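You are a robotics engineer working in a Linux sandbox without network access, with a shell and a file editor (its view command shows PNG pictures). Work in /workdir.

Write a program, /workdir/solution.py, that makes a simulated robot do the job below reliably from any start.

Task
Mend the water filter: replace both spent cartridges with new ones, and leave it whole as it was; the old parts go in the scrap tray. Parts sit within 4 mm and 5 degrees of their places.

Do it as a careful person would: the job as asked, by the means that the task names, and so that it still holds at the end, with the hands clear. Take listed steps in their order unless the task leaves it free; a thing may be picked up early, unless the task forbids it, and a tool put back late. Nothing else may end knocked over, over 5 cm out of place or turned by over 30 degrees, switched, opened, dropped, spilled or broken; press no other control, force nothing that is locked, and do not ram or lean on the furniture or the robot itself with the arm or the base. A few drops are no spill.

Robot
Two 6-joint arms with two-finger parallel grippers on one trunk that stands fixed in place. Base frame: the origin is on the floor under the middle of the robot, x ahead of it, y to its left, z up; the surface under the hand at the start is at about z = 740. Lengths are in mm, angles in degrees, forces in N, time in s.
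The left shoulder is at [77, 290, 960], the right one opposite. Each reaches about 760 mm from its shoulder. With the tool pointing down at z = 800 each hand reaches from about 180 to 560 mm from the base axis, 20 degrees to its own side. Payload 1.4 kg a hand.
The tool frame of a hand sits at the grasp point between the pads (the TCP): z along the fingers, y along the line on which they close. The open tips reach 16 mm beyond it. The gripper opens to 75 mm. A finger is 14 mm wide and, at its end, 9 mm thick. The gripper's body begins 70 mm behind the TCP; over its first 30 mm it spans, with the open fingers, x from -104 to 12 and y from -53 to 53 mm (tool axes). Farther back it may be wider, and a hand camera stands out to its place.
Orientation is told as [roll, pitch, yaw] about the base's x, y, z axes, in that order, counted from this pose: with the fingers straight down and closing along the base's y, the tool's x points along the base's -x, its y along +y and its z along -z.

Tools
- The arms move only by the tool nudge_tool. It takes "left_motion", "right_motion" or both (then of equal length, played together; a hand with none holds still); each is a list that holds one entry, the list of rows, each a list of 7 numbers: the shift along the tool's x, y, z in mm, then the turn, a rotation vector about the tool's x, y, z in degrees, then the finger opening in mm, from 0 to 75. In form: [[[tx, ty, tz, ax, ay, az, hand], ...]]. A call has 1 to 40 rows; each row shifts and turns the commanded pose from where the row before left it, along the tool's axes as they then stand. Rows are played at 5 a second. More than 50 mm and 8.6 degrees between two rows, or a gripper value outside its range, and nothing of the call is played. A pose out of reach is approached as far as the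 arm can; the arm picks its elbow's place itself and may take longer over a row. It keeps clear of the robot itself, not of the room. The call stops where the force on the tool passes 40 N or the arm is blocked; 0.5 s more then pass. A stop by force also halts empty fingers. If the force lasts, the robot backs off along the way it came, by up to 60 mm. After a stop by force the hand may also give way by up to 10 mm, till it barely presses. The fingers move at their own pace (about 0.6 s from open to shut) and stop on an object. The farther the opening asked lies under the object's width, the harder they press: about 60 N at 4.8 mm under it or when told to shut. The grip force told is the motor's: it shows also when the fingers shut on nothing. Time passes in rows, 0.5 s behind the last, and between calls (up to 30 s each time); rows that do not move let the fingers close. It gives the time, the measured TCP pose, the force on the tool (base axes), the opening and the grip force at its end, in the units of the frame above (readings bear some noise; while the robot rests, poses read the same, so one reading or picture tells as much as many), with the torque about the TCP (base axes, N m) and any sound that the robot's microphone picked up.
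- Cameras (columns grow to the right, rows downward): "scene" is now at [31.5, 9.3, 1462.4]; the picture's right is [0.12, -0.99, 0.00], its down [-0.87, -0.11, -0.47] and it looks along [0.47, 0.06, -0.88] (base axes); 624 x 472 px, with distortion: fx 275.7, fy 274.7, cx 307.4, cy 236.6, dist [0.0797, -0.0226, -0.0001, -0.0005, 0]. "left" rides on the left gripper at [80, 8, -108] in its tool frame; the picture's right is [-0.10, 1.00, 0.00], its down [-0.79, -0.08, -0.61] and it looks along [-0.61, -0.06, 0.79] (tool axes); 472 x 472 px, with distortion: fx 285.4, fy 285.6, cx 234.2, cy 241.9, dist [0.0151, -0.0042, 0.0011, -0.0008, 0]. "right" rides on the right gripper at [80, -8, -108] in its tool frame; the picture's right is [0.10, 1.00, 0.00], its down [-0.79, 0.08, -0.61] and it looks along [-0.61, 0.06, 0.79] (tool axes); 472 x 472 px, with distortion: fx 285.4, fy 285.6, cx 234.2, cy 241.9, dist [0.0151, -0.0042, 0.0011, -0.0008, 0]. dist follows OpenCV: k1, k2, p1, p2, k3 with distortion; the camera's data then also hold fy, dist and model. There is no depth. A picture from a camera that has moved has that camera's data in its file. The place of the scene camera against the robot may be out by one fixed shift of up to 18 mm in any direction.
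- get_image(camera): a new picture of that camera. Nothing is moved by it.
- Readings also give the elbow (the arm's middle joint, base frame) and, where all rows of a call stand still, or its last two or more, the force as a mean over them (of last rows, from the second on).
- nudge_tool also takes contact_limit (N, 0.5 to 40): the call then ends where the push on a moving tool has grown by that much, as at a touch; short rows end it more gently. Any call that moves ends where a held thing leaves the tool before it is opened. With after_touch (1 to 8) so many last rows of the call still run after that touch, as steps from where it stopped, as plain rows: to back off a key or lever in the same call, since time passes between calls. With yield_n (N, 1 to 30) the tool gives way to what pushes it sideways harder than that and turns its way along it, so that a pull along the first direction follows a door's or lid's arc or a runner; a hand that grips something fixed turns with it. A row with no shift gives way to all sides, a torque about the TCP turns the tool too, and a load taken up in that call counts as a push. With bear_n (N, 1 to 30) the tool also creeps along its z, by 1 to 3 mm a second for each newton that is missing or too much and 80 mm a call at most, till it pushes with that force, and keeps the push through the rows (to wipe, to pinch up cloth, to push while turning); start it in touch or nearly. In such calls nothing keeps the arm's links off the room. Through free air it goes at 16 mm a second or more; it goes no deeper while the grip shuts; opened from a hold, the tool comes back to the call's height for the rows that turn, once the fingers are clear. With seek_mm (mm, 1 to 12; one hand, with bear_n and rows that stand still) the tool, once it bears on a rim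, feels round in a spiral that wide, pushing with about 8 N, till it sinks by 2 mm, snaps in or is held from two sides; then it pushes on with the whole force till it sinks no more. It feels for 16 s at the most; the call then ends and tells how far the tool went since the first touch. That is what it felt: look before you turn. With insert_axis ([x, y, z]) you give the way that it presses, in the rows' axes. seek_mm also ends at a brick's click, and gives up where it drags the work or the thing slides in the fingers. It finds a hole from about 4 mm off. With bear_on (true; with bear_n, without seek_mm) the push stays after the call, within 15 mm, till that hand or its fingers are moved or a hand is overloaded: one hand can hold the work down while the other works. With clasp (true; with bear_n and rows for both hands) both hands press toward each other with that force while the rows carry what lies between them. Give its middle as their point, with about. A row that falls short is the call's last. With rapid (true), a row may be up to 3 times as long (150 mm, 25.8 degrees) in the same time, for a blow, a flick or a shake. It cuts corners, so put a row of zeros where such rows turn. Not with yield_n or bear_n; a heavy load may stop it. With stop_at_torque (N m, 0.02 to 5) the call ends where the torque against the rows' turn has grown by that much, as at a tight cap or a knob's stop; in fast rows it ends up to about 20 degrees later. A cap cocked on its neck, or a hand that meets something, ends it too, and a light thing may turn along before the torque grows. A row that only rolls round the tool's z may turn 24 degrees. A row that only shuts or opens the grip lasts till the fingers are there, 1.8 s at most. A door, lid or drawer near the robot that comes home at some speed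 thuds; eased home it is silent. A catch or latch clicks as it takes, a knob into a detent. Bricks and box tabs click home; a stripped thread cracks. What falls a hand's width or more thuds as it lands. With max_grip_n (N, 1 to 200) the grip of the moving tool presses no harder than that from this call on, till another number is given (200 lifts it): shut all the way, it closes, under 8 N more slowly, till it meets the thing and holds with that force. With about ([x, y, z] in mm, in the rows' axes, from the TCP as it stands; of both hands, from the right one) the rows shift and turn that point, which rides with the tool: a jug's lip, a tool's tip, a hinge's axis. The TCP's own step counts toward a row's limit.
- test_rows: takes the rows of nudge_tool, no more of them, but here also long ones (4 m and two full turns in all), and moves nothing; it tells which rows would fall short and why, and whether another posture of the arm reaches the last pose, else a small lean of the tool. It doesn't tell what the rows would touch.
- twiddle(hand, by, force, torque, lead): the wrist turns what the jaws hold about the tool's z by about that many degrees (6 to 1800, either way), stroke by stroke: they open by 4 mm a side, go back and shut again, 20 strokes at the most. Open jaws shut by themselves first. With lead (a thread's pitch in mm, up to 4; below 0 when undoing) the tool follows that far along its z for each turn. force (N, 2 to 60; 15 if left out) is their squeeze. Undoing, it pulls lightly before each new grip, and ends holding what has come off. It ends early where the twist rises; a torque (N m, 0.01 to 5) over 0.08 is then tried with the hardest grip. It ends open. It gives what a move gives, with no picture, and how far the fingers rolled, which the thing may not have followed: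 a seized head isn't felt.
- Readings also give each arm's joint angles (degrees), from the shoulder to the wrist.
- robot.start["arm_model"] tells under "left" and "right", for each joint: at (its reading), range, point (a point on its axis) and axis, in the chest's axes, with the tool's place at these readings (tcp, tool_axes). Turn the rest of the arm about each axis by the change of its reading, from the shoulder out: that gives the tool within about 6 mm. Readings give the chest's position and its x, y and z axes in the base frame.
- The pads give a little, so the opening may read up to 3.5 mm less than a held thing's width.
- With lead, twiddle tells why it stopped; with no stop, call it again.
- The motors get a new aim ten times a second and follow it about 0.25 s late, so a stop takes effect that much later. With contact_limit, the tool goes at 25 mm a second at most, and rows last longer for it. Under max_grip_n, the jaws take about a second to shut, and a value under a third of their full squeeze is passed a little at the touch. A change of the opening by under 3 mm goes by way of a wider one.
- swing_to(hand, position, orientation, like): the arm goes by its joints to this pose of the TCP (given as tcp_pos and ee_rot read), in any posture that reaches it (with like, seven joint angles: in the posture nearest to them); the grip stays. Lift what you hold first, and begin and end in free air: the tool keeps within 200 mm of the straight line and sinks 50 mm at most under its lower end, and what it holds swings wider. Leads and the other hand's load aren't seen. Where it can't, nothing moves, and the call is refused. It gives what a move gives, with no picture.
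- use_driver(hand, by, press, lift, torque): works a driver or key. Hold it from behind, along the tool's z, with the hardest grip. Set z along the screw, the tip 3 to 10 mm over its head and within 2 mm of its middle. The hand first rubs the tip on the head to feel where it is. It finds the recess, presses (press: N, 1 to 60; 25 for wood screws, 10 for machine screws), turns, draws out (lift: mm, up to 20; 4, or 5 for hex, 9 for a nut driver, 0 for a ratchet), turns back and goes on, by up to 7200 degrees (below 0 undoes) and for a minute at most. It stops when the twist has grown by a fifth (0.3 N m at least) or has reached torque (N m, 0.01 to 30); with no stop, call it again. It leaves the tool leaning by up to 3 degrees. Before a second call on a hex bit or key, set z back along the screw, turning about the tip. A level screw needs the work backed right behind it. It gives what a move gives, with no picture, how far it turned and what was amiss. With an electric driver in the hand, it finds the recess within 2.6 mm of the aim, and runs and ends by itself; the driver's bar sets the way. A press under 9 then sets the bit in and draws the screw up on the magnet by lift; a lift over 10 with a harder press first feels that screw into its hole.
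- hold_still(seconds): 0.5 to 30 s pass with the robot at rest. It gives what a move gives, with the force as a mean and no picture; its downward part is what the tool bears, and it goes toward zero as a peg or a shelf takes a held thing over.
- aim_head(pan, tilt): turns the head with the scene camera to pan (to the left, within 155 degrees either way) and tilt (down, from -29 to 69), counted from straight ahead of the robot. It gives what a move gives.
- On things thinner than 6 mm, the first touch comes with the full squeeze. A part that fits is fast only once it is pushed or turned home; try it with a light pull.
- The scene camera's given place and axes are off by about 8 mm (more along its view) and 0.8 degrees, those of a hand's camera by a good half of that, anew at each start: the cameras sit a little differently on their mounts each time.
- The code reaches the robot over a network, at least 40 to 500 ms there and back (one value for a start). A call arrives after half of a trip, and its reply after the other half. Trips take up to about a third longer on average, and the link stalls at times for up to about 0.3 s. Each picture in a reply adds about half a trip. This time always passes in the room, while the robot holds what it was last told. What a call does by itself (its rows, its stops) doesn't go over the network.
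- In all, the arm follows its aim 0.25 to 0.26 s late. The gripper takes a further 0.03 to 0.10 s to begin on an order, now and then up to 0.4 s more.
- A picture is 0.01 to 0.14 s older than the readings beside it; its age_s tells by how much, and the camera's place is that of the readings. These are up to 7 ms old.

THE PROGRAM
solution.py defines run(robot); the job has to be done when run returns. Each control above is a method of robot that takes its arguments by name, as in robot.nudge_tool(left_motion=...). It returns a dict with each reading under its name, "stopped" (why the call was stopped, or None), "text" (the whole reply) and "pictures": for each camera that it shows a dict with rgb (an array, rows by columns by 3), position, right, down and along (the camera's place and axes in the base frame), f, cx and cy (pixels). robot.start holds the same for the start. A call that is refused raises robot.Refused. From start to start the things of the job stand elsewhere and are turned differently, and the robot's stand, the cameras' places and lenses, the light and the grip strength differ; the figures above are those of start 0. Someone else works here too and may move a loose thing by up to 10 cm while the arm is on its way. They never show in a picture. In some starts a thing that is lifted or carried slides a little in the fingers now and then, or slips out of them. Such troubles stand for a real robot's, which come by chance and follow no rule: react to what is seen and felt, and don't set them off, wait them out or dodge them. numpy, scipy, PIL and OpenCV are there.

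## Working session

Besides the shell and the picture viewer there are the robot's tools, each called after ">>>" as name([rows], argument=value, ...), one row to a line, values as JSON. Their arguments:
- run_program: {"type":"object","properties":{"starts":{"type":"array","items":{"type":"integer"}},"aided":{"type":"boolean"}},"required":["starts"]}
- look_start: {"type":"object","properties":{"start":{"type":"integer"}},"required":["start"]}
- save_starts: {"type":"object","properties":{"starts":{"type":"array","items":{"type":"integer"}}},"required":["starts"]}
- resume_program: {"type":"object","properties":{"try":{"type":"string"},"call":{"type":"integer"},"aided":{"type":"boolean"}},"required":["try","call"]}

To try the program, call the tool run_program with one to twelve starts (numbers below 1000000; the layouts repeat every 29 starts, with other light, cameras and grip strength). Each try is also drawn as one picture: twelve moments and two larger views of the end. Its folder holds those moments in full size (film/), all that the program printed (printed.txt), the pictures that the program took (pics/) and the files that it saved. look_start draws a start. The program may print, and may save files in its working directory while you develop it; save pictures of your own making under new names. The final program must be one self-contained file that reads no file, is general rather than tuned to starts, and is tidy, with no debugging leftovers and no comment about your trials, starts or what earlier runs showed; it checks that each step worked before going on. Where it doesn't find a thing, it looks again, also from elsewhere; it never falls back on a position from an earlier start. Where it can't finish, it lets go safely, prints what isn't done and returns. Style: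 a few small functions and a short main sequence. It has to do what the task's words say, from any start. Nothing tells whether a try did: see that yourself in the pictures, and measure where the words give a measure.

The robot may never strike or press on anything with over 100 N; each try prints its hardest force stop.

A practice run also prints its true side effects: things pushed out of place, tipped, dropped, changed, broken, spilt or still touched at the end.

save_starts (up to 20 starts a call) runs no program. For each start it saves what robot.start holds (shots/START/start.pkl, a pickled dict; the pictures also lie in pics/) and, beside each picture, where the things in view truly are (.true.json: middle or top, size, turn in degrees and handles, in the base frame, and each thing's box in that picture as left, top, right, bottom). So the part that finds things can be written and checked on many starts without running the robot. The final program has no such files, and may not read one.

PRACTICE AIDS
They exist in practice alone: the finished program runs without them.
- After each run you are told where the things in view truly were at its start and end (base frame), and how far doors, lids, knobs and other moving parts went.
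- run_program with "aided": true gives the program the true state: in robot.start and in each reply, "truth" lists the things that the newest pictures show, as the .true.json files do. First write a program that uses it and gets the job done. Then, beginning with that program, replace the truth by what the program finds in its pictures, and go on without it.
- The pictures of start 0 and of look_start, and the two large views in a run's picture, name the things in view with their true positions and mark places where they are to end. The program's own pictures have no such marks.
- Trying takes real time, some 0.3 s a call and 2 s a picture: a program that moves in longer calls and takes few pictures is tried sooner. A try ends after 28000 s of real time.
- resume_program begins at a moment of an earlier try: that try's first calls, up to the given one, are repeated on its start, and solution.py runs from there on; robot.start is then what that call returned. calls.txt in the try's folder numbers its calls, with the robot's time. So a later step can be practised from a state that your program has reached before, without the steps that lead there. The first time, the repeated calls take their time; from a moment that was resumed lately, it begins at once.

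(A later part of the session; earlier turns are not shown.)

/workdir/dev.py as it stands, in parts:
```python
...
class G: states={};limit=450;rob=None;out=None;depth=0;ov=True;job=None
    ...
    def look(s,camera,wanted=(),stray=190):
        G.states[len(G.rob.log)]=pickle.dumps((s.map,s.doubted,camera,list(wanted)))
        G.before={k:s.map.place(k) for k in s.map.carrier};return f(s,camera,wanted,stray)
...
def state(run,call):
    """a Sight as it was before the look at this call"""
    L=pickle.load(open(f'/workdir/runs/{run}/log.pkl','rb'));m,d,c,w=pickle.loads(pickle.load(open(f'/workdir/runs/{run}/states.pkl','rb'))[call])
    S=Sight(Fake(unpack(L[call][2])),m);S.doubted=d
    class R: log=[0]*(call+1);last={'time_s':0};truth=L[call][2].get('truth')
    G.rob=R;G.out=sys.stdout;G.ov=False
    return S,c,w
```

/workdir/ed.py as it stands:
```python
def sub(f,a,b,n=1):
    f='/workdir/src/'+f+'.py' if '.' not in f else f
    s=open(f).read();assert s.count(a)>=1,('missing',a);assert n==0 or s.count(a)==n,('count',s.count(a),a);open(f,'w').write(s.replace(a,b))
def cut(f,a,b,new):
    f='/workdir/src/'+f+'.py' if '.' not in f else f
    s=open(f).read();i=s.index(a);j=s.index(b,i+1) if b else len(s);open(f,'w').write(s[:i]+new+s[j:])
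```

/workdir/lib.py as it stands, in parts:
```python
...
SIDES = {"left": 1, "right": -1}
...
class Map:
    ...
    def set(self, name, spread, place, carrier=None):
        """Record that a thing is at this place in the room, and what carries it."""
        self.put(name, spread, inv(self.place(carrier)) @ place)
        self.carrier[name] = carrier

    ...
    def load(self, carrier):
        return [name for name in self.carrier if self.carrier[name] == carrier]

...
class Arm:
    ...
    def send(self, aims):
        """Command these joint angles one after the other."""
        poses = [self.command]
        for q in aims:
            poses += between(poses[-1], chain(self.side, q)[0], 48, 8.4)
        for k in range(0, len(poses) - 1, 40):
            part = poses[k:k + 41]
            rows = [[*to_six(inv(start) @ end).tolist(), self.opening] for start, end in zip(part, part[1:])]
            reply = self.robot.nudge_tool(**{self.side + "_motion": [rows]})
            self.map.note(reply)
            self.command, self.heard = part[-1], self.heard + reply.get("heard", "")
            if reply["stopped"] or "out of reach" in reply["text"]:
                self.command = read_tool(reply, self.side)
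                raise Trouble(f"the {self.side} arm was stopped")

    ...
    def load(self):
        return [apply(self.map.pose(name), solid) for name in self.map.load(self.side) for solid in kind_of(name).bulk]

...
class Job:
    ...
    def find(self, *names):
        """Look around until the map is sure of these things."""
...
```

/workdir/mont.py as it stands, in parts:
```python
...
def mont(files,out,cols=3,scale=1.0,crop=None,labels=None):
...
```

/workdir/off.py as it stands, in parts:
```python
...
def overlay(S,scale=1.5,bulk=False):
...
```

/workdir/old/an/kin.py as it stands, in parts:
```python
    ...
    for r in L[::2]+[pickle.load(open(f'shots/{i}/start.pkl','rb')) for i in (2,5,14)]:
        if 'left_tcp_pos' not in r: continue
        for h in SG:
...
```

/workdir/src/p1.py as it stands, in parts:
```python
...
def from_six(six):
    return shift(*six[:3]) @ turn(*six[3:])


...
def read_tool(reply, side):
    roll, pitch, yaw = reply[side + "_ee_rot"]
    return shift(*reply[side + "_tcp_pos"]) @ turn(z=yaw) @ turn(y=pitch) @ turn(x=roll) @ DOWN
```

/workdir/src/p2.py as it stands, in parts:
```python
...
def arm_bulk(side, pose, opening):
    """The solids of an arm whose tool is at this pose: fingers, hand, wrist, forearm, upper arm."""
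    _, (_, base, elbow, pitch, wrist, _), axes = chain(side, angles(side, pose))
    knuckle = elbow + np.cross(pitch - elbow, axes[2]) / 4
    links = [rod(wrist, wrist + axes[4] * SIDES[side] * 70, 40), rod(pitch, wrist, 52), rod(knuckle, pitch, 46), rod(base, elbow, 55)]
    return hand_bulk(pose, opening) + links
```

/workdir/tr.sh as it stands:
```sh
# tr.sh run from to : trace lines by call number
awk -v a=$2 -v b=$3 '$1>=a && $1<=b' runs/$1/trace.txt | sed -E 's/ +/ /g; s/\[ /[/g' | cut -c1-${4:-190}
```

```bash
cd /workdir && sh tr.sh 020_start45 17 38 230; echo; sh tr.sh 020_start48 28 45 230; echo; sh tr.sh 020_start49 26 40 230
```

```text
 17 63 =jaws 75 F[-1 0 -1] w75.1
 18 68 =travel (361,17,971 t40 h3) r miss [-4.2 1. -0.3] [-0. 1. -0.7] F[-1 -1 0] w75.1
 19 70 =move (361,17,971 t40 h3) r miss [-2.5 0.4 -3.1] [-0.1 0.7 -0.4] F[2 3 1] w75.1
 19 70 =settle r miss [-2.5 0.4 -3.1] [-0.1 0.7 -0.4] F[2 3 1] w75.1
 20 70 =look right fir try fr1 fr2 ERR tray(8,-3,-0|2) fresh2(-4,4,2|1)
 21 73 =move (390,19,937 t40 h3) r miss [-1.6 -0.9 0.6] [0.4 0.2 0.1] F[-2 -1 0] w75.1
 22 74 =settle r miss [-1.1 -0.2 1.4] [0.2 0. 0.1] F[-1 0 -1] w75.1
 23 74 =look right fir let fr2 ERR leaflet(8,-0,0|1) fresh2(-3,3,1|1)
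 24 77 =move (412,19,910 t40 h2) r miss [-0.8 -1.9 -0.4] [0.4 -0.1 0.2] F[-1 -1 0] w75.1
 27 81 =settle r miss [-0.2 -0.4 0.4] [0.1 -0. 0.3] F[-3 -2 -1] w75.1
 28 83 =jaws 0 F[-1 -2 1] w59.3
 29 85 =move (412,19,936 t40 h2) r miss [1.7 1.6 -5.8] [0.1 0.2 -0.2] F[2 3 -2] w59.3
 30 89 =move (412,19,1046 t40 h2) r miss [1. 0.4 1.4] [-0.2 -0.5 0.3] F[-2 -2 -3] w59.3
 31 89 =look right fir hod(0,2,-0|0)[in hand [-0.1 -5.2 141.5] l1] fr2 ERR fresh2(-3,3,1|1)
 32 97 !! stopped in row 26 (right hand): the held thing left the tool; the commanded pose is now the measured one thud 
 32 97 TROUBLE the right arm was stopped
 32 97 recover 
 33 98 =jaws 0 F[-2 0 -2] w0.1
 34 100 =jaws 75 F[-1 0 0] w74.8
 34 100 take_off_hood 
 34 100 pick hood
 35 103 =travel (426,-524,895 t25 h-31) r miss [0.6 3.8 3.1] [-0.2 0.7 0.2] F[-2 0 -1] w74.8
 36 103 =look right DOUBT {'hood'} ERR 
 37 107 =travel (250,-420,1040 t10 h-30) r miss [0.7 4.7 6.3] [-0. 0. 0.6] F[-2 2 -1] w74.8
 38 107 =look scene fir hod(-50,152,26|92) try let hor fr1 fr2 ERR hood(11,-9,-6|2) tray(8,-7,-0|2) fresh2(-2,3,1|1)
 38 107 TROUBLE no hand can take hood
 38 107 recover 
 38 107 take_off_hood 
 38 107 pick hood
 38 107 TROUBLE no hand can take hood
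 38 107 recover 
 38 107 take_off_hood 
 38 107 pick hood
 38 107 TROUBLE no hand can take hood
 38 107 recover 
 38 107 take_off_hood 
 38 107 pick hood
 38 107 TROUBLE no hand can take hood
 38 107 recover 
 38 107 take_off_hood 
 38 107 pick hood
 38 107 TROUBLE no hand can take hood
 38 107 let_go 
 38 107 recover 

 28 90 =move (449,5,935 t40 h69) r miss [1.8 0.4 -6.1] [-0.2 0.2 0.1] F[0 0 -2] w13.3
 29 95 =move (449,5,1045 t40 h69) r miss [0.8 0.4 2.8] [0.1 -0.5 -0.3] F[-2 -1 -3] w13.3
 30 95 =look right fir fr1 fr2 hor ERR 
 31 103 =travel (476,-522,935 t40 h30) r miss [-1.9 -1.6 0.7] [0.2 0.2 -0. ] F[0 0 -2] w13.2
 32 105 =move (476,-522,935 t40 h30) r miss [-1.7 -0.9 0.8] [0.1 0.2 -0.1] F[0 1 -2] w13.2
 32 105 =settle r miss [-1.7 -0.9 0.8] [0.1 0.2 -0.1] F[0 1 -2] w13.2
 33 105 =look right hod(3,-2,-1|1)[in hand [6.3 0.6 140.9] l1] try(3,1,-0|0) let(1,3,0|0) ERR hood(-3,-6,-0|-1) tray(2,-5,-0|0)
 34 108 =move (475,-524,896 t40 h31) r miss [1.6 -1.6 3.7] [0.7 -0.3 -0.7] F[-1 1 -1] w0.0
 35 110 !! stopped in row 1 (right hand): the held thing left the tool; the commanded pose is now the measured one None 
 35 110 TROUBLE the right arm was stopped
 35 110 recover 
 36 111 =jaws 0 F[0 0 -1] w0.0
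 37 113 =jaws 32 F[0 -1 0] w32.1
 38 115 =move (459,-535,922 t40 h30) r miss [0.5 0.3 -4. ] [-0.3 0.4 0.1] F[1 -1 0] w32.1
 38 115 take_off_hood 
 38 115 pick hood
 39 119 =travel (401,-480,940 t25 h-28) r miss [1.2 -0.3 -1.1] [-0.4 0.1 -0.5] F[-1 0 -2] w32.1
 40 119 =look right hod(-5,4,0|1) ERR hood(-2,-7,1|-1)
 40 119 grasp right hood (476,-515,882 t31 h-60) grip (-0,-3,141 t30 h90)
 41 122 =jaws 75 F[-2 0 -2] w74.7
 42 125 =travel (456,-480,951 t31 h-60) r miss [0.3 -0.1 -0.1] [-0.1 0.2 -0.3] F[0 0 0] w74.7
 43 127 =move (456,-480,951 t31 h-60) r miss [0.2 -0.6 0.1] [-0.1 0.2 -0.1] F[-3 1 -2] w74.7
 43 127 =settle r miss [0.2 -0.6 0.1] [-0.1 0.2 -0.1] F[-3 1 -2] w74.7
 44 127 =look right hod ERR hood(-3,-6,1|-1)
 45 130 =move (467,-499,912 t30 h-60) r miss [1.2 1.4 -0.2] [0.1 -0. -0.2] F[-1 1 0] w74.7

 27 83 =settle r miss [-0.3 0.7 -1.4] [0.1 -0.1 0. ] F[1 2 0] w75.2
 28 85 =jaws 0 F[1 1 0] w59.4
 29 87 =move (350,-37,934 t30 h-7) r miss [-0.9 -0.4 -2.8] [0.4 0.4 -0.2] F[0 0 -2] w59.4
 30 89 !! stopped in row 9 (right hand): the held thing left the tool; the commanded pose is now the measured one None 
 30 89 TROUBLE the right arm was stopped
 30 89 recover 
 31 90 =jaws 0 F[2 3 2] w0.4
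 32 92 =jaws 75 F[1 0 2] w74.8
 32 92 take_off_hood 
 32 92 pick hood
 33 96 =travel (324,-64,986 t12 h42) r miss [0.6 -1.8 -4.5] [0.3 0. 0.7] F[-3 -2 -3] w74.8
 34 96 =look right hod(-4,-4,-3|1) let(2,2,-0|0) hor(1,1,-0|0) fr1(1,1,0|0) ERR 
 34 96 grasp right hood (352,-36,909 t30 h-6) grip (-0,-3,141 t30 h90)
 35 99 =jaws 75 F[-3 -2 -3] w74.8
 36 102 =travel (312,-32,979 t30 h-6) r miss [2.2 -1.8 -6. ] [0.2 0.5 -0.4] F[2 2 0] w74.8
 37 104 =move (312,-32,979 t30 h-6) r miss [1.9 -1.4 -5. ] [0.1 0.2 0.2] F[2 4 2] w74.8
 37 104 =settle r miss [1.9 -1.4 -5. ] [0.1 0.2 0.2] F[2 4 2] w74.8
 38 104 =look right fir hod try let fr2 ERR 
 39 106 =move (335,-35,939 t30 h-6) r miss [-0.1 -3.4 -4.6] [0.5 0.2 0.2] F[1 1 0] w74.8
```

View /workdir/runs/020_start45/film.png

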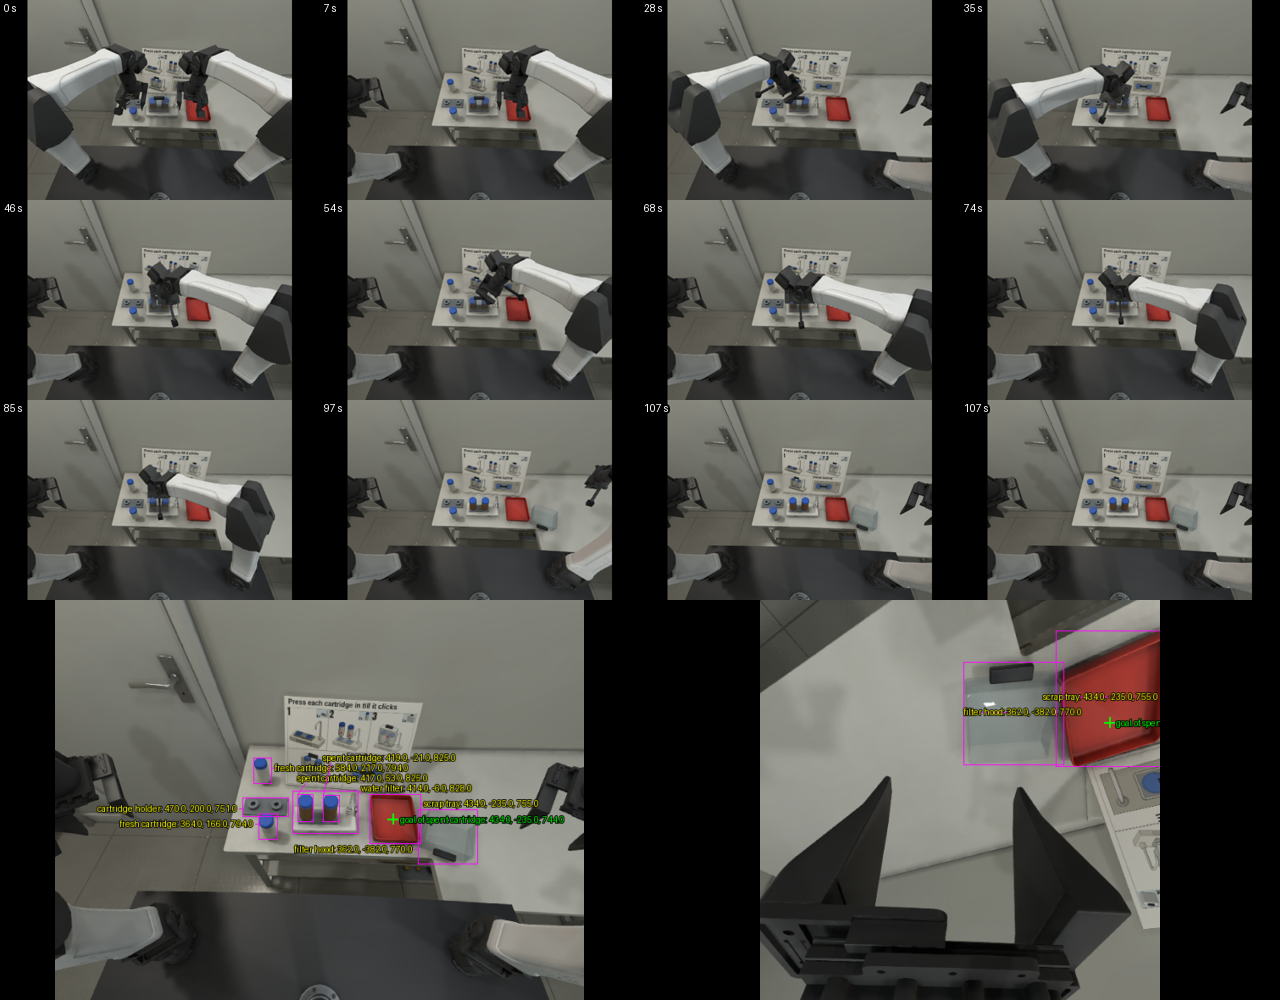

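```bash
cd /workdir && sh tr.sh 020_start43 131 152 200; python3 - <<'E'
from dev import *
L=pickle.load(open('runs/020_start45/log.pkl','rb'));r=L[32][2];print(r['right_tcp_pos'],r['right_ee_rot'],len(L[32][1]['right_motion'][0]))
p=read_tool(L[30][2],'right')
for k,row in enumerate(L[32][1]['right_motion'][0]):
    p=p@from_six(np.array(row[:6]))
    if k%3==0: print(k,p[:3,3],end=' ')
print()
for s in (49,50):
    L=pickle.load(open(f'runs/020_start{s}/log.pkl','rb'))
    for k,(n,kw,r) in enumerate(L):
        if r.get('truth') and k>150:
            print(k,[(np.round(t['centre']).astype(int).tolist(),t.get('tilt')) for t in r['truth'] if t['name']=='fresh cartridge' and abs(t['centre'][2]-825)<3],end=' ') if k%4==0 else 0
    print()
E
```

```text
131 297 =move (326,99,850 t35 h-60) l miss [0.7 0.1 0.4] [-0.1 -0. -0.1] F[1 -1 -2] w42.8
132 299 =move (326,99,880 t35 h-60) l miss [0.5 0.5 1.1] [-0.1 -0. -0.2] F[0 -1 -1] w42.8
133 299 =look left fir try let hor fr1[in hand [-2.1 0.2 -15.4] l0] fr2 DOUBT {'spent 1'} ERR 
134 305 =travel (351,-152,909 t35 h-61) l miss [-0.6 0.2 4.6] [0.2 -0.7 0.1] F[-2 4 -3] w42.8
135 308 !! None None 
135 308 TROUBLE the right arm was stopped
135 308 recover 
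136 310 =jaws 0 F[-2 3 -2] w42.8
136 310 install fresh 1
137 310 =look left fir hod try let fr1(1,1,-1|0)[in hand [-1.6 0.1 -15.7] l1] DOUBT {'spent 1'} ERR hood(-2,-10,-1|1)
138 316 =travel (250,-420,1040 t10 h-30) r miss [3.8 -0.8 -4. ] [0.3 -0. 0.6] F[2 0 0] w56.0
139 317 =travel (351,-152,909 t35 h-61) l miss [-0.4 1.4 4.5] [0.2 -0.6 0.2] F[-4 5 -3] w42.8
140 321 !! None None 
140 321 TROUBLE the right arm was stopped
140 321 recover 
141 322 =jaws 0 F[-2 5 -2] w42.8
141 322 install fresh 1
142 322 =look left fir hod try let fr1[in hand [-1.2 0.1 -15.9] l1] DOUBT {'spent 1'} ERR hood(-2,-10,-1|1)
143 328 =travel (250,-420,1040 t10 h-30) r miss [1.7 2.2 -5.7] [-0.3 -0.2 0.4] F[0 1 -1] w56.0
144 329 =travel (352,-152,909 t35 h-61) l miss [0.1 0.9 5.1] [0.2 -0.6 0.2] F[-2 4 -1] w42.8
145 333 =travel (246,-206,1073 t25 h27) r miss [-2.3 1. -0.6] [-0.4 -1.4 -0.8] F[-1 1 0] w56.0
146 335 =move (352,-152,909 t35 h-61) l miss [-0. 0.5 5.4] [0.2 -0.5 0.2] F[-1 3 -1] w42.8
146 335 =settle l miss [-0. 0.5 5.4] [0.2 -0.5 0.2] F[-1 3 -1] w42.8
147 335 =look left fir hod try let fr1[in hand [-0.8 0. -16.2] l1] DOUBT {'spent 1'} ERR hood(-2,-11,-0|1) leaflet(2,-3,1|-0)
148 335 =look right fir sp1 sp2 try let hor fr1(1,-1,-0|0)[in hand [-1.3 0. -16.1] l0] ERR 
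149 340 =move (352,-152,889 t35 h-61) l miss [0.5 0.3 5.6] [0.1 -0.2 0.1] F[1 -1 0] w42.8
151 342 =settle l miss [-0.3 1.2 2.1] [0.2 -0. 0.1] F[-1 2 -1] w42.8
152 342 =look left fir hod try let fr1[in hand [-0.8 0.1 -16.2] l0] ERR hood(-2,-10,-1|1)
[481.2, -559.3, 942.7] [-5.4, -40.8, -25.0] 27
0 [ 415.1   20.4 1057.3] 3 [ 407.5   19.  1087.5] 6 [ 441.6  -40.4 1107.9] 9 [ 481.2 -131.7 1111.4] 12 [ 499.6 -227.7 1115.2] 15 [ 526.6 -317.7 1067.9] 18 [ 533.  -413.5 1017. ] 21 [ 508.8 -508.9  965.7] 24 [ 476.5 -566.8  932.6] 
152 [] 156 [] 160 [] 164 [] 168 [([352, -76, 825], 1)] 172 [([352, -76, 825], 1)] 176 [([352, -76, 825], 1)] 180 [([352, -76, 825], 1)] 184 [([352, -76, 825], 1)] 188 [([352, -76, 825], 1)] 192 [([352, -76, 825], 1)] 196 [([352, -76, 825], 1)] 200 [([352, -76, 825], 1)] 204 [([352, -76, 825], 1)] 208 [([352, -76, 825], 1)] 212 [([352, -76, 825], 1)] 216 [([352, -76, 825], 1)] 220 [([352, -76, 825], 1)] 224 [([358, -4, 826], 4), ([352, -76, 825], 1)] 228 [([358, -4, 826], 4), ([352, -76, 825], 1)] 232 [([358, -4, 826], 4), ([352, -76, 825], 1)] 236 [([358, -4, 826], 4), ([352, -76, 825], 1)] 240 [([358, -4, 826], 4), ([352, -76, 825], 1)] 244 [([358, -4, 826], 4), ([352, -76, 825], 1)] 248 [([358, -4, 826], 4), ([352, -76, 825], 1)] 252 [([358, -4, 826], 4), ([352, -76, 825], 1)] 256 [([358, -4, 826], 4), ([352, -76, 825], 1)] 260 [([358, -4, 826], 4), ([352, -76, 825], 1)] 264 [([358, -4, 826], 4), ([352, -76, 825], 1)] 268 [([358, -4, 826], 4), ([352, -76, 825], 1)] 
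152 [] 156 [([452, -24, 825], 0)] 160 [([452, -24, 825], 0)] 164 [([452, -24, 825], 0)] 168 [([452, -24, 825], 0)] 172 [([452, -24, 825], 0)] 176 [([452, -24, 825], 0)] 180 [([452, -24, 825], 0)] 184 [([452, -24, 825], 0)] 188 [([452, -24, 825], 0)] 192 [([452, -24, 825], 0)] 196 [([452, -24, 825], 0)] 200 [([452, -24, 825], 0)] 204 [([452, -24, 825], 0)] 208 [([452, -24, 825], 0)] 212 [([452, -24, 825], 0)] 216 [([411, 39, 826], 3), ([452, -24, 825], 0)] 220 [([411, 39, 826], 3), ([452, -24, 825], 0)] 224 [([411, 39, 826], 3), ([452, -24, 825], 0)] 228 [([411, 39, 826], 3), ([452, -24, 825], 0)] 232 [([411, 39, 826], 3), ([452, -24, 825], 0)] 236 [([411, 39, 826], 3), ([452, -24, 825], 0)] 240 [([411, 39, 826], 3), ([453, -23, 825], 0)] 244 [([411, 39, 826], 3), ([452, -23, 825], 0)] 248 [([411, 39, 826], 3), ([452, -23, 825], 0)] 252 [([411, 39, 826], 3), ([452, -23, 825], 0)] 256 [([411, 39, 826], 3), ([452, -23, 825], 0)] 260 [([411, 39, 826], 3), ([452, -23, 825], 0)] 264 [([411, 39, 826], 3), ([452, -23, 825], 0)] 268 [([411, 39, 826], 3), ([452, -23, 825], 0)] 272 [([411, 39, 826], 3), ([452, -23, 825], 0)] 
```

```bash
cd /workdir && sh tr.sh 020_start49 172 225 170 | grep -v "=move\|=jaws"; echo; sh tr.sh 020_start50 195 217 170
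```

```text
172 377 =travel (250,-420,1040 t10 h-30) r miss [-3.8 1.3 -3.7] [-0.3 0.8 0.1] F[1 0 0] w55.7
172 377 grasp left fresh 2 (403,168,766 t30 h-109) grip (-4,0,-50 t65 h0)
174 385 =travel (416,206,836 t30 h-109) l miss [2.5 2.4 1.3] [-0.2 -0.6 0.5] F[0 0 1] w61.6
175 387 =settle l miss [0.1 2.5 0.1] [-0.3 -0.3 0.2] F[0 -1 0] w61.6
176 387 =look left hor fr2 ERR 
181 395 =settle l miss [-0.6 0.4 0.6] [0. 0.1 0.2] F[-2 0 0] w61.6
182 395 =look left hor fr2 ERR 
188 405 =settle l miss [-0.6 0.8 0.3] [-0. -0. 0.2] F[2 0 0] w61.6
192 411 =look left fir hor fr2[in hand [-5.3 0.1 -49.4] l90] ERR 
193 421 =travel (360,11,875 t64 h-111) l miss [0.6 0.5 -1.5] [0.2 0.2 -0.2] F[2 1 -1] w42.3
194 426 =travel (282,-73,949 t40 h46) r miss [-3.8 -0.1 0.3] [-0.8 -0.7 0. ] F[-2 -1 1] w55.7
195 427 =settle l miss [-1.8 1.3 -2.9] [-0. 0.1 -0.5] F[2 0 -1] w42.3
196 427 =look left fir hod try fr2[in hand [-4.7 -0.1 -49.3] l0] ERR hood(6,-8,1|1)
197 427 =look right fir hor fr2(1,-1,2|1)[in hand [-4.6 -0.2 -50.2] l1] ERR 
199 433 =settle l miss [-0.9 -0.4 -1.1] [0.2 0.3 -0.2] F[4 0 -1] w42.3
200 433 =look left fir hod try fr2[in hand [-4.3 -0.2 -49.4] l1] ERR hood(5,-8,1|1)
201 433 =look right fir hor fr2[in hand [-4.2 -0.2 -49.7] l1] ERR 
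207 444 =settle l miss [-0.8 0. -0.6] [0.2 -0.1 -0.2] F[0 1 0] w42.3
208 444 =look left hod try fr2[in hand [-4. -0.1 -49.3] l1] DOUBT {'spent 2'} ERR hood(5,-8,1|1)
209 444 =look right fir hor fr2[in hand [-4.1 -0.3 -49.6] l1] DOUBT {'spent 2'} ERR 
217 459 =settle l miss [-1.7 0.8 -2.1] [0.2 0.1 -0.2] F[-1 0 -2] w42.3
219 462 =push 5 z826.3 F[1 -1 4] w42.3
220 464 =push 9 z821.8 F[0 -1 6] w42.3
221 465 =push 13 z819.2 F[-1 0 10] w42.3
222 466 !! None snap 
222 466 =push 17 z815.4 F[0 -2 14] w42.3
223 468 =push 0 z819.2 F[-4 1 1] w42.3
223 468 release fresh 2 at [356.9 5.1 868.6] lean 2

195 475 =travel (250,420,1040 t10 h30) l miss [1.3 1.7 -0.2] [0.3 -0.2 0.3] F[-2 0 -2] w62.2
196 480 =travel (405,42,912 t41 h16) r miss [-1.5 -0.2 -3.3] [-0.5 0.9 -0.2] F[-1 -1 0] w42.9
197 485 =travel (264,150,1034 t40 h-36) l miss [-2.1 0.8 1.6] [0.4 -0. 0.1] F[0 0 0] w62.2
198 487 =move (405,42,912 t41 h16) r miss [0.1 -0.7 0. ] [0.3 -0. -0.1] F[-1 -2 1] w42.9
198 487 =settle r miss [0.1 -0.7 0. ] [0.3 -0. -0.1] F[-1 -2 1] w42.9
199 487 =look right fir fr2(3,0,-1|1)[in hand [-6.1 -0.1 -12.7] l1] ERR fresh2(1,0,-5|-5)
200 487 =look left fir hod try let hor fr2(-0,-1,2|2)[in hand [-5.9 0.1 -13.6] l2] ERR hood(2,-8,-1|1) fresh2(2,-1,-3|-4)
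201 492 =move (404,42,891 t39 h16) r miss [0.7 -1.5 0.7] [0.2 -0.3 0.2] F[0 0 0] w42.9
201 492 =settle r miss [0.7 -1.5 0.7] [0.2 -0.3 0.2] F[0 0 0] w42.9
202 492 =look right fir fr2(1,1,-1|1)[in hand [-7.5 0.1 -12.4] l1] DOUBT {'holder'} ERR fresh2(3,-1,-5|-3)
203 492 =look left fir hod try let hor fr2(-0,-1,1|0)[in hand [-7.3 0.4 -13.3] l0] ERR hood(2,-8,-1|1) fresh2(3,-1,-4|-4)
204 498 =move (402,42,878 t39 h17) r miss [-0. -0.9 2.3] [0.1 -0.3 0. ] F[-1 0 0] w42.9
206 502 =settle r miss [-0.7 -0.6 -0.9] [0.1 0.1 -0. ] F[-1 0 0] w42.9
207 502 =look right fir fr2(2,0,-2|0)[in hand [-8.7 0.2 -12.1] l0] ERR fresh2(4,-1,-5|-4)
208 502 =look left fir hod try let hor fr2(-1,-1,1|0)[in hand [-8.2 0.5 -12.6] l0] ERR hood(2,-8,-1|1) fresh2(3,-2,-4|-4)
209 506 =move (401,41,879 t39 h18) r miss [0.2 -0.9 -1.3] [0.3 -0. 0.2] F[0 0 1] w42.9
210 508 =settle r miss [0.2 -0.8 0.1] [0.1 -0.1 0.2] F[1 1 1] w42.9
211 510 =move (401,41,865 t39 h18) r miss [1.1 0.6 2.1] [-0. -0.2 0.2] F[-1 -1 0] w42.9
212 512 =push 5 z864.6 F[1 0 3] w42.9
213 514 =push 9 z862.2 F[-1 -2 5] w42.9
214 516 =push 13 z855.1 F[2 0 7] w42.9
215 517 !! None snap 
215 517 =push 17 z850.1 F[1 0 12] w42.9
216 519 =push 0 z854.3 F[-2 -3 0] w42.9
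216 519 release fresh 2 at [409.5 43.4 866.7] lean 1
217 521 =jaws 56 F[-1 -1 1] w55.7
```

```bash
cd /workdir && cat > q.py <<'E'
from dev import *
import glob,re
for run in sorted(glob.glob('runs/019_start*')+glob.glob('runs/020_start*')):
    L=pickle.load(open(run+'/log.pkl','rb'));out=[]
    for l in open(run+'/trace.txt'):
        if ' mount ' in l:
            k=int(l.split()[0]);T=L[k][2]['truth'];A=[[float(x) for x in a.split(',')] for a in re.findall(r'array\(\[(.*?)\]\)',l)];a=min(A)
            F=[t for t in T if t['name']=='fresh cartridge' and abs(t['centre'][2]-825)<4]
            out.append('%s%s'%(l.split()[3][0],a)+(' T%s'%[t.get('tilt') for t in F] if 'fresh' in l else ''))
    print(run[5:],*out)
ims=[]
for k in (199,200,207,208,219):
    S,c,w=state('020_start50',k);S.look(c,w);ims.append(overlay(S,1.4))
mont(ims,'v/a.png',3,1)
E
python3 q.py | cut -c1-200
```

```text
019_start1
019_start10 f[1.2, 0.4, 0.6] T[1] f[2.1, 0.6, 0.9] T[1, 1] h[1.4, 2.3, 0.7]
019_start18 f[1.6, 0.5, 0.3] T[1] f[1.2, 0.5, 0.7] T[0, 1] h[0.5, 0.4, 0.5]
019_start22 f[1.6, 0.1, 0.5] T[1] f[2.6, 0.0, 2.3] T[2, 1] h[1.2, 0.8, 1.8]
019_start23 f[1.0, 0.3, 0.6] T[1] f[2.5, 0.8, 0.8] T[1, 1]
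019_start3 f[1.6, 0.4, 0.5] T[0] f[2.6, 0.5, 1.0] T[0, 1] h[0.4, 1.4, 0.2]
019_start4 f[0.8, 0.1, 0.5] T[1] f[0.4, 0.3, 0.2] T[1, 1] h[2.1, 1.4, 0.4]
019_start6 f[1.2, 0.3, 0.3] T[0] f[0.5, 0.4, 0.6] T[0, 0] h[0.8, 1.8, 0.2]
019_start7 f[0.7, 0.3, 0.5] T[1] f[1.5, 0.5, 0.5] T[1, 1]
019_start8 f[1.1, 0.1, 0.5] T[1] f[3.2, 1.0, 1.3] T[1, 1]
020_start40 f[1.2, 0.3, 0.4] T[1] f[1.4, 0.2, 0.4] T[1, 1] h[2.2, 1.6, 0.5]
020_start41 f[1.5, 0.2, 0.8] T[1] f[2.2, 0.4, 0.9] T[1, 1] h[1.2, 1.6, 0.9]
020_start42 f[1.6, 0.1, 0.8] T[1] f[0.9, 0.4, 0.2] T[1, 1] h[0.4, 1.7, 0.3]
020_start43 f[1.1, 0.1, 0.3] T[1] f[1.8, 0.8, 0.9] T[1, 1] h[1.5, 1.0, 0.4]
020_start44 f[0.9, 0.4, 0.7] T[1] f[0.9, 0.1, 0.5] T[1, 0] h[0.9, 1.0, 0.1]
020_start45
020_start46 f[2.8, 0.8, 1.3] T[1] f[1.4, 1.0, 0.6] T[1, 0] h[2.2, 1.8, 0.6]
020_start48 f[0.4, 0.4, 0.1] T[0] f[1.7, 0.2, 0.7] T[0, 0] h[1.8, 1.2, 0.8]
020_start49 f[1.4, 0.1, 0.9] T[1] f[5.1, 0.5, 3.5] T[4, 1] h[1.2, 0.1, 0.9]
020_start50 f[0.8, 0.5, 0.3] T[0] f[4.6, 0.2, 3.2] T[3, 0] h[1.4, 1.7, 0.9]
020_start53 f[1.6, 0.2, 0.6] T[0] f[2.4, 0.2, 1.0] T[0, 1] h[0.9, 1.6, 0.5]
020_start54 f[0.2, 0.5, 0.2] T[1] f[2.7, 0.7, 0.7] T[1, 1] h[1.0, 1.3, 0.3]
199    0  =look right fir fr2(7,1,-2|1)[in hand [-10.3  -0.2 -12.1] l1] ERR fresh2(6,2,-5|-5)
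200    0  =look left fir hod try let hor fr2(-1,-1,2|2)[in hand [ -5.9   0.1 -13.7] l2] ERR hood(2,-8,-1|1) fresh2(2,-1,-3|-4)
207    0  =look right fir fr2(2,1,-2|0)[in hand [ -8.7   0.2 -12.1] l0] ERR fresh2(4,-1,-5|-4)
208    0  =look left  ERR 
219    0  =look right fir fr2(-3,-1,2|3) ERR 
```

View /workdir/v/a.png

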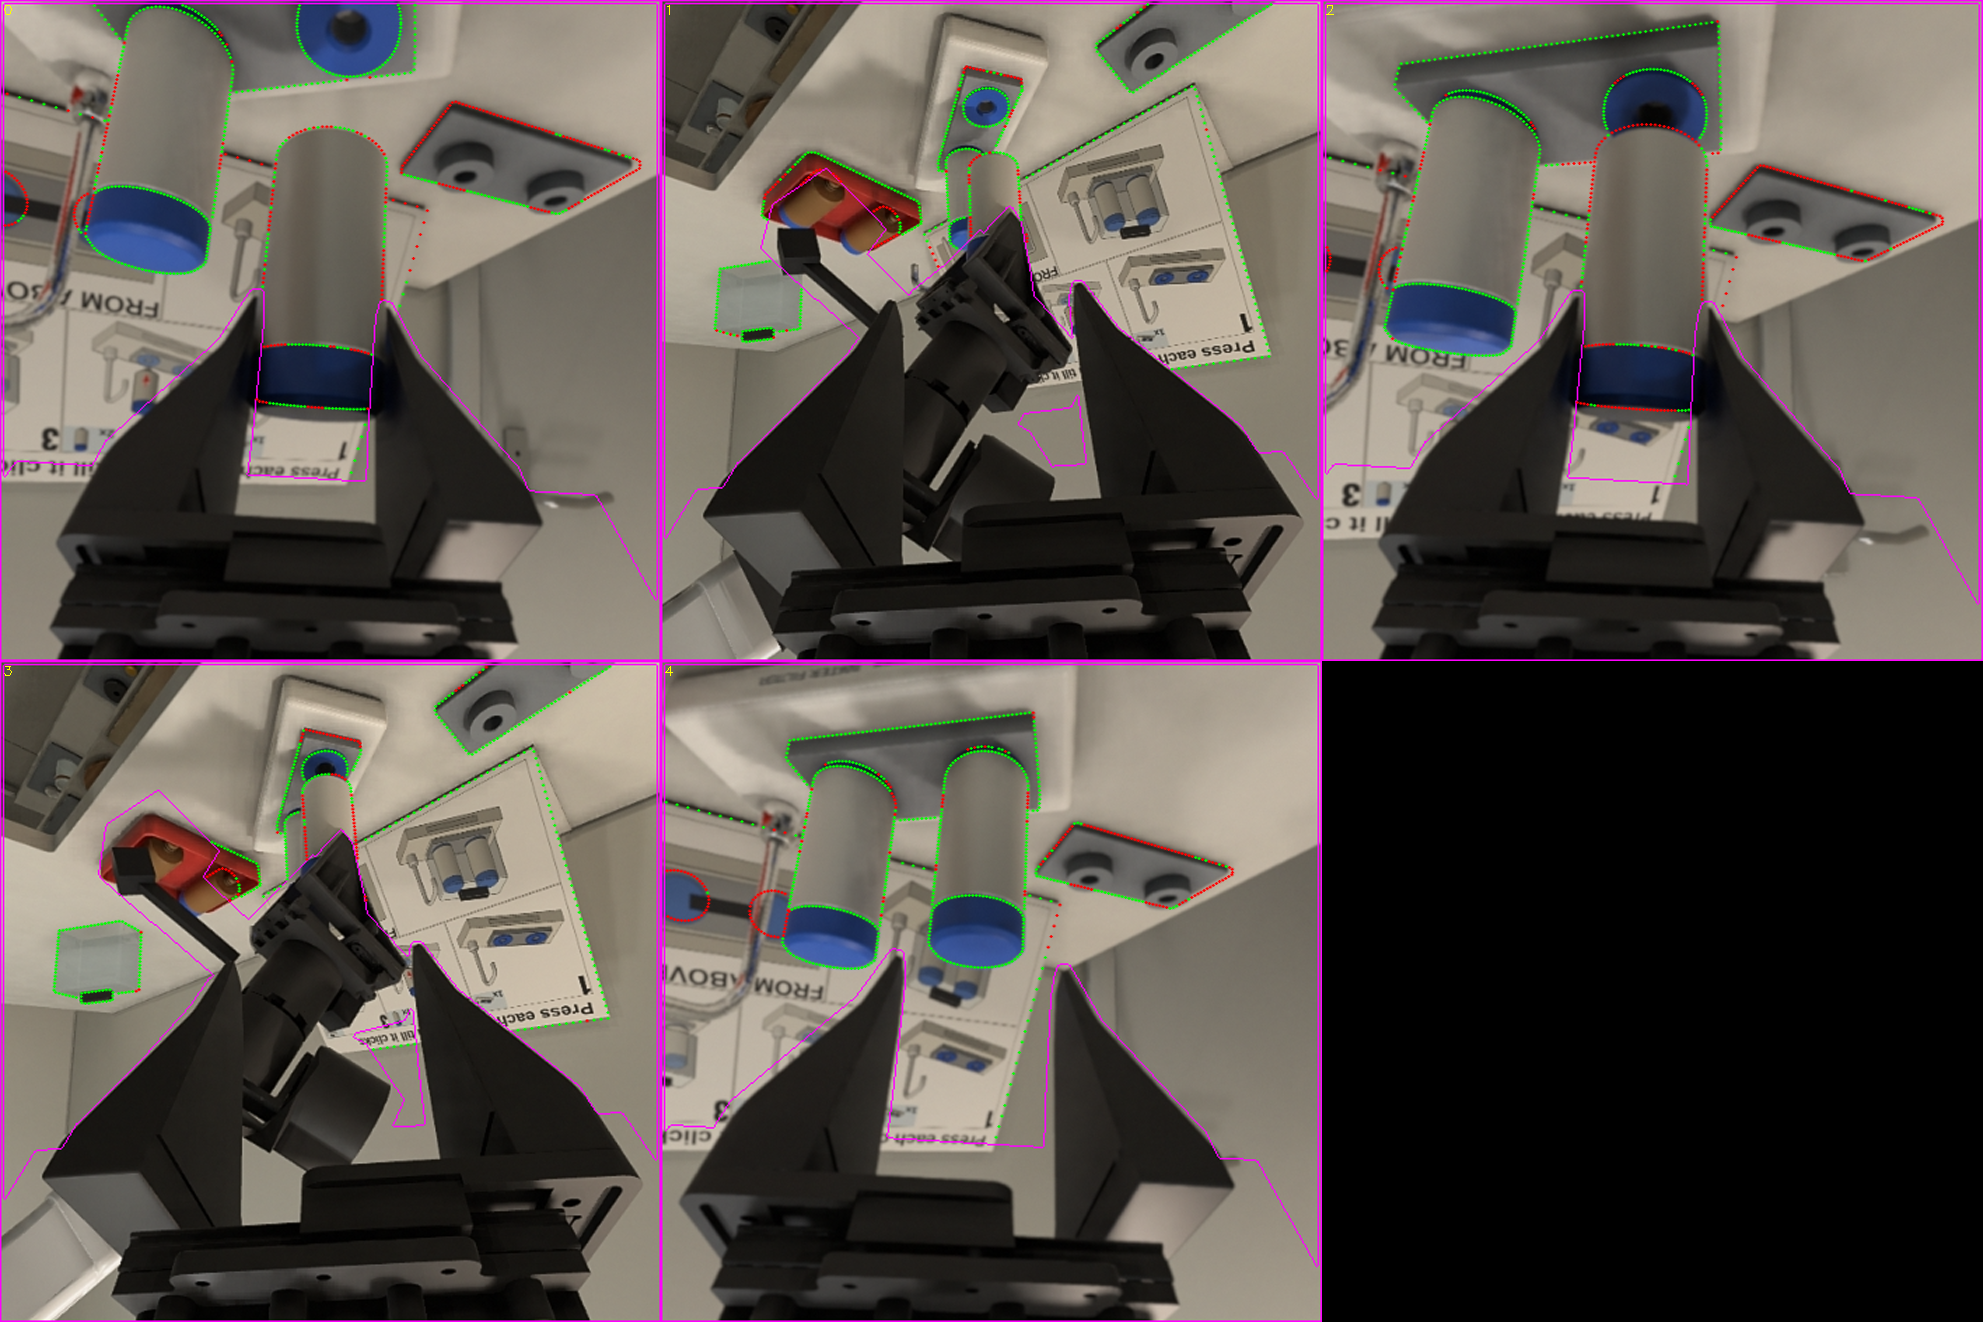

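```bash
cd /workdir && python3 - <<'E'
from ed import *
sub('dev.py',"S.doubted=d\n","S.doubted=d;S.tuned|=set(SIDES) if call>16 else set()\n")
E
sh tr.sh 020_start50 170 196 170 | grep -v "=move\|=settle"; python3 r3.py 020_start50 194 199 200 | grep -A1 "==\|fresh 2" | cut -c1-170 | grep -v "^--"
```

```text
170 416 =look left fr2 ERR 
174 425 =jaws 0 F[-2 0 -1] w42.1
177 430 =look left fr2[in hand [-3.2 0.1 -53.2] l91] ERR 
177 430 hand_over fresh 2
178 440 =travel (420,-80,990 t70 h-60) l miss [2.3 0.9 -5. ] [-0.3 0.8 -0.6] F[1 -1 -2] w42.1
179 440 =look left hod fr2[in hand [-3.5 0.1 -53.8] l55] ERR hood(1,-9,-0|1)
179 440 grasp right fresh 2 (438,-108,1004 t62 h80) grip (-2,0,-15 t35 h0)
180 444 =jaws 62 F[2 -2 0] w62.1
181 447 =travel (426,-178,1042 t62 h80) r miss [0.8 1.7 -2.6] [0.8 0.2 -0.6] F[-1 1 0] w62.1
183 449 =look right fir let hor fr2(-1,-1,0|0)[in hand [-3.4 0.4 -53.9] l55] ERR 
187 456 =look right fir let hor fr2[in hand [-3.4 0.4 -53.9] l55] ERR 
191 464 =jaws 0 F[1 -1 0] w42.9
192 466 =jaws 62 F[1 -1 -1] w62.2
194 469 =look right fir let hor fr2(3,4,-2|6)[in hand [-4.6 -0.3 -13. ] l55] ERR 
195 475 =travel (250,420,1040 t10 h30) l miss [1.3 1.7 -0.2] [0.3 -0.2 0.3] F[-2 0 -2] w62.2
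196 480 =travel (405,42,912 t41 h16) r miss [-1.5 -0.2 -3.3] [-0.5 0.9 -0.2] F[-1 -1 0] w42.9
== 020_start50 194 right []
  follow filter reach 5.4 q 0.81 [72 12 15 82 20] [74 12 18 96 53] inview True step [-0.7 -0.3  0.   0.1 -0.2  0. ]
  follow fresh 2 reach 7.1 q 0.63 [32 82] [65 89] inview False step [-1.3  0.2  1.5 -0.1 -0.9 -0.2]
  follow fresh 2 reach 12.0 q 0.63 [32 82] [65 88] inview False step [ 1.9  0.2  0.9 -0.1 10.9 -0. ]
  follow fresh 2 reach 12.0 q 0.73 [54 62] [64 93] inview True step [ 9.4 -0.6 -3.7 -0.   4.5 -0.2]
  follow fresh 2 reach 12.0 q 0.76 [58 62] [64 95] inview True step [ 1.9  0.4 -2.  -0.3 -5.7  0.2]
  follow fresh 2 reach 12.0 q 0.42 [16 67] [65 94] inview False step [ 0.9  0.2 -1.6 -0.1  9.9 -0.5]
  follow fresh 2 reach 12.0 q 0.74 [55 63] [64 93] inview True step [ 9.4 -0.6 -0.3  0.   4.5 -0.2]
  follow fresh 2 reach 12.0 q 0.57 [48 39] [64 98] inview True step [-3.3  0.4  0.6  0.8 -2.3 -0. ]
  follow fresh 2 reach 12.0 q 0.44 [17 70] [65 94] inview False step [ 1.1  0.2  2.2 -0.1  9.2 -0.5]
  follow fresh 2 reach 12.0 q 0.46 [20 68] [65 95] inview True step [-0.1  0.3  3.3 -0.2  0.9  0.2]
  follow fresh 2 reach 12.0 q 0.55 [47 38] [64 98] inview True step [-3.5  0.4  4.3  0.9 -1.7  0.1]
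    learn True 3
== 020_start50 199 right ['filter']
  follow filter reach 6.7 q 0.90 [93 13 58 91 44] [ 98  15  58 113  48] inview True step [-2.5 -0.8  0.9  0.3  0.6  0.9]
  follow fresh 2 reach 6.1 q 0.60 [52 37] [65 94] inview True step [ 2.7  0.  -0.4 -0.3  0.2  0.7]
  follow fresh 2 reach 12.0 q 0.69 [53 57] [65 93] inview True step [ 7.6 -0.3 -3.1  0.1 10.4 -1.7]
  follow fresh 2 reach 12.0 q 0.71 [55 58] [65 93] inview True step [ 5.4 -0.3 -0.5  0.2 -1.6 -1.7]
  follow fresh 2 reach 12.0 q 0.43 [39 27] [ 64 103] inview True step [-1.1 -1.2 -2.4  0.3 -0.2  0.5]
  follow fresh 2 reach 12.0 q 0.39 [17 58] [66 93] inview True step [ 0.6  0.7  1.7 -0.5  1.9 -0.4]
  follow fresh 2 reach 12.0 q 0.43 [38 29] [ 64 102] inview True step [ 1.3 -0.4  2.8 -1.8 11.3  3. ]
  follow fresh 2 reach 12.0 q 0.42 [38 26] [ 64 103] inview True step [-2.1 -1.2  3.5  0.3 -0.1  0.6]
  follow fresh 2 reach 12.0 q 0.39 [19 54] [66 93] inview False step [-0.5  0.2  8.4 -0.1 -0.4 -1.5]
  follow fresh 2 reach 12.0 q 0.28 [ 6 59] [ 67 112] inview True step [-0.2  0.2 -3.3 -0.9 -3.8  2.3]
  follow fresh 2 reach 12.0 q 0.19 [ 0 47] [ 65 112] inview True step [ -1.9   0.   -3.3  -1.1 -14.    2.4]
    learn True 9
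== 020_start50 200 left ['filter']
  follow filter reach 5.7 q 0.81 [14  0 35 27 46] [14  0 38 27 67] inview True step [-0.7 -0.2  0.  -0.3  0.1  0.1]
  follow fresh 2 reach 4.7 q 0.57 [ 0 37] [ 0 53] inview False step [-2.5 -1.9  2.2  0.4 -4.5 -0.1]
  follow fresh 2 reach 12.0 q 0.67 [ 0 42] [ 0 51] inview False step [-2.8 -1.6  1.2  0.2  4.4  0.7]
  follow fresh 2 reach 12.0 q 0.67 [ 0 42] [ 0 51] inview False step [-5.  -1.8  1.6  0.  -7.   0.3]
  follow fresh 2 reach 12.0 q 0.25 [ 0 18] [ 1 57] inview False step [ 0.2 -0.3 -1.8  0.1  5.3  0.3]
  follow fresh 2 reach 12.0 q 0.67 [ 0 43] [ 0 52] inview False step [-1.7 -1.8  6.6  0.1  4.3  0.7]
  follow fresh 2 reach 12.0 q 0.67 [ 0 42] [ 0 51] inview False step [-4.9 -2.2  7.1 -0.  -7.3  0. ]
  follow fresh 2 reach 12.0 q 0.22 [ 0 17] [ 3 58] inview False step [ 0.2 -0.6  2.9  0.2  6.   0.4]
  follow fresh 2 reach 12.0 q 0.65 [ 0 43] [ 1 52] inview False step [-0.4 -2.  13.1  0.   4.   0.8]
  follow fresh 2 reach 12.0 q 0.28 [ 0 28] [16 56] inview False step [-2.6 -0.6 -6.2  0.  -6.4  0. ]
  follow fresh 2 reach 12.0 q 0.18 [ 0 20] [18 66] inview False step [-0.1 -0.3 -6.   0.1  6.8  0.4]
    learn True 24
```

```bash
cd /workdir && python3 - <<'E'
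from dev import *
L=pickle.load(open('runs/020_start43/log.pkl','rb'))
for k in (135,140,145):
    r=L[k][2];t=r['text'];i=t.find('out of reach');print(r['right_joint angles'],r['right_tcp_pos'],r['right_ee_rot'],len(L[k][1]['right_motion'][0]),t[i:i+170] if i>0 else '')
    print('   left',r['left_joint angles'],r['left_tcp_pos'])
E
```

```text
[21.8, -48.3, 0.0, 136.2, 54.6, 85.2, -0.2] [219.0, -221.9, 987.4] [4.6, -37.5, 22.1] 16 out of reach, approached as far as the arm can: row 13 (row 13: the arm would meet the robot's body; short by 7.0 mm and 2.0 degrees)
right joints allow a turn about the 
   left [56.5, 38.5, 0.0, 72.1, 34.4, 86.2, -4.5] [349.4, -151.7, 914.4]
[21.1, -47.9, 0.0, 136.8, 52.7, 84.7, -1.5] [225.1, -221.1, 986.5] [4.1, -38.5, 23.0] 16 out of reach, approached as far as the arm can: row 13 (row 13: the arm would meet the robot's body; short by 5.0 mm and 2.0 degrees)
right joints allow a turn about the 
   left [56.7, 38.8, 0.0, 71.3, 35.4, 86.4, -4.5] [348.8, -151.6, 915.4]
[24.3, -23.9, 0.0, 102.9, 76.6, 86.2, -0.6] [239.1, -207.7, 1070.6] [3.5, -24.5, 24.9] 17 
   left [56.7, 39.2, 0.0, 70.4, 36.1, 86.4, -4.5] [348.7, -153.0, 916.0]
```

```bash
cd /workdir && cat > q.py <<'E'
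from dev import *
import glob
def own(side,p):
    b=arm_bulk(side,p,60);return gap(b[:8],b[-1:]),gap(b[6:7],b[-1:])
ok=[]
for run in sorted(glob.glob('runs/0[12][0-9]_start*')):
    try: L=pickle.load(open(run+'/log.pkl','rb'))
    except Exception: continue
    n=0
    for k,(m,kw,r) in enumerate(L):
        if m!='nudge_tool' or 'refused' in r: continue
        side=[s for s in SIDES if s+'_motion' in kw][0];p=read_tool(r,side)
        if 'body' in r.get('text',''):
            n+=1
            if n<2: print(run[5:],k,np.array(r[side+'_joint angles']),np.array(own(side,p)))
        elif r[side+'_joint angles'][3]>115: ok.append((*own(side,p),*r[side+'_joint angles']))
ok=np.array(sorted(ok));print(len(ok));print(ok[:40:3])
E
python3 q.py
```

```text
010_start9 194 [ 40.7 -18.4   0.  158.8  14.6 109.9  32.8] [36.2 41.6]
016_start0 159 [ 96.5  19.7   0.   89.8  86.  153.4 -27. ] [62.3 62.3]
019_start23 301 [ 21.1 -64.9   0.  135.3  56.9  86.2  -2.2] [-16.1 -16.1]
019_start7 209 [ 36.7 -63.4   0.  136.7  53.3  94.7   1.5] [-13.6 -13.6]
019_start8 239 [ 23.  -67.3   0.  135.5  57.2  92.5   3.6] [-19.4 -19.4]
020_start43 135 [ 21.8 -48.3   0.  136.2  54.6  85.2  -0.2] [-12.7 -12.7]
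1499
[[  1.9   1.9  34.8 -43.3   0.  137.3  47.   85.1  -0.7]
 [ 20.6  20.6  36.4 -38.6   0.  134.6  44.1  89.2  -1.1]
 [ 27.3  27.3  14.7 -25.7   0.  125.7  55.5  89.7  -0.1]
 [ 29.1  29.1  16.8 -19.1   0.  131.6  44.4  92.1   5.4]
 [ 29.5  29.5  15.9 -19.8   0.  132.1  44.5  91.2   4.5]
 [ 31.3  31.3  18.9 -20.4   0.  132.9  42.7  90.5   0.1]
 [ 33.1  33.1  15.7 -22.6   0.  133.7  39.7  90.5  -0.4]
 [ 34.6  34.6  14.  -16.6   0.  130.3  43.6  89.8  -1.2]
 [ 36.2  36.2  15.3 -23.    0.  132.   41.4  89.3  -2.5]
 [ 36.7  36.7  18.  -18.4   0.  131.2  40.7  91.3   1.1]
 [ 37.   37.   18.2 -18.3   0.  131.1  40.8  91.3   1.2]
 [ 38.   38.   14.4 -19.5   0.  131.5  41.2  88.6  -1. ]
 [ 38.8  38.8  14.1 -19.9   0.  131.9  41.   88.5  -0.8]
 [ 43.1  43.1 -26.3 -16.    0.  129.6  41.3  91.6  -0.3]]
```

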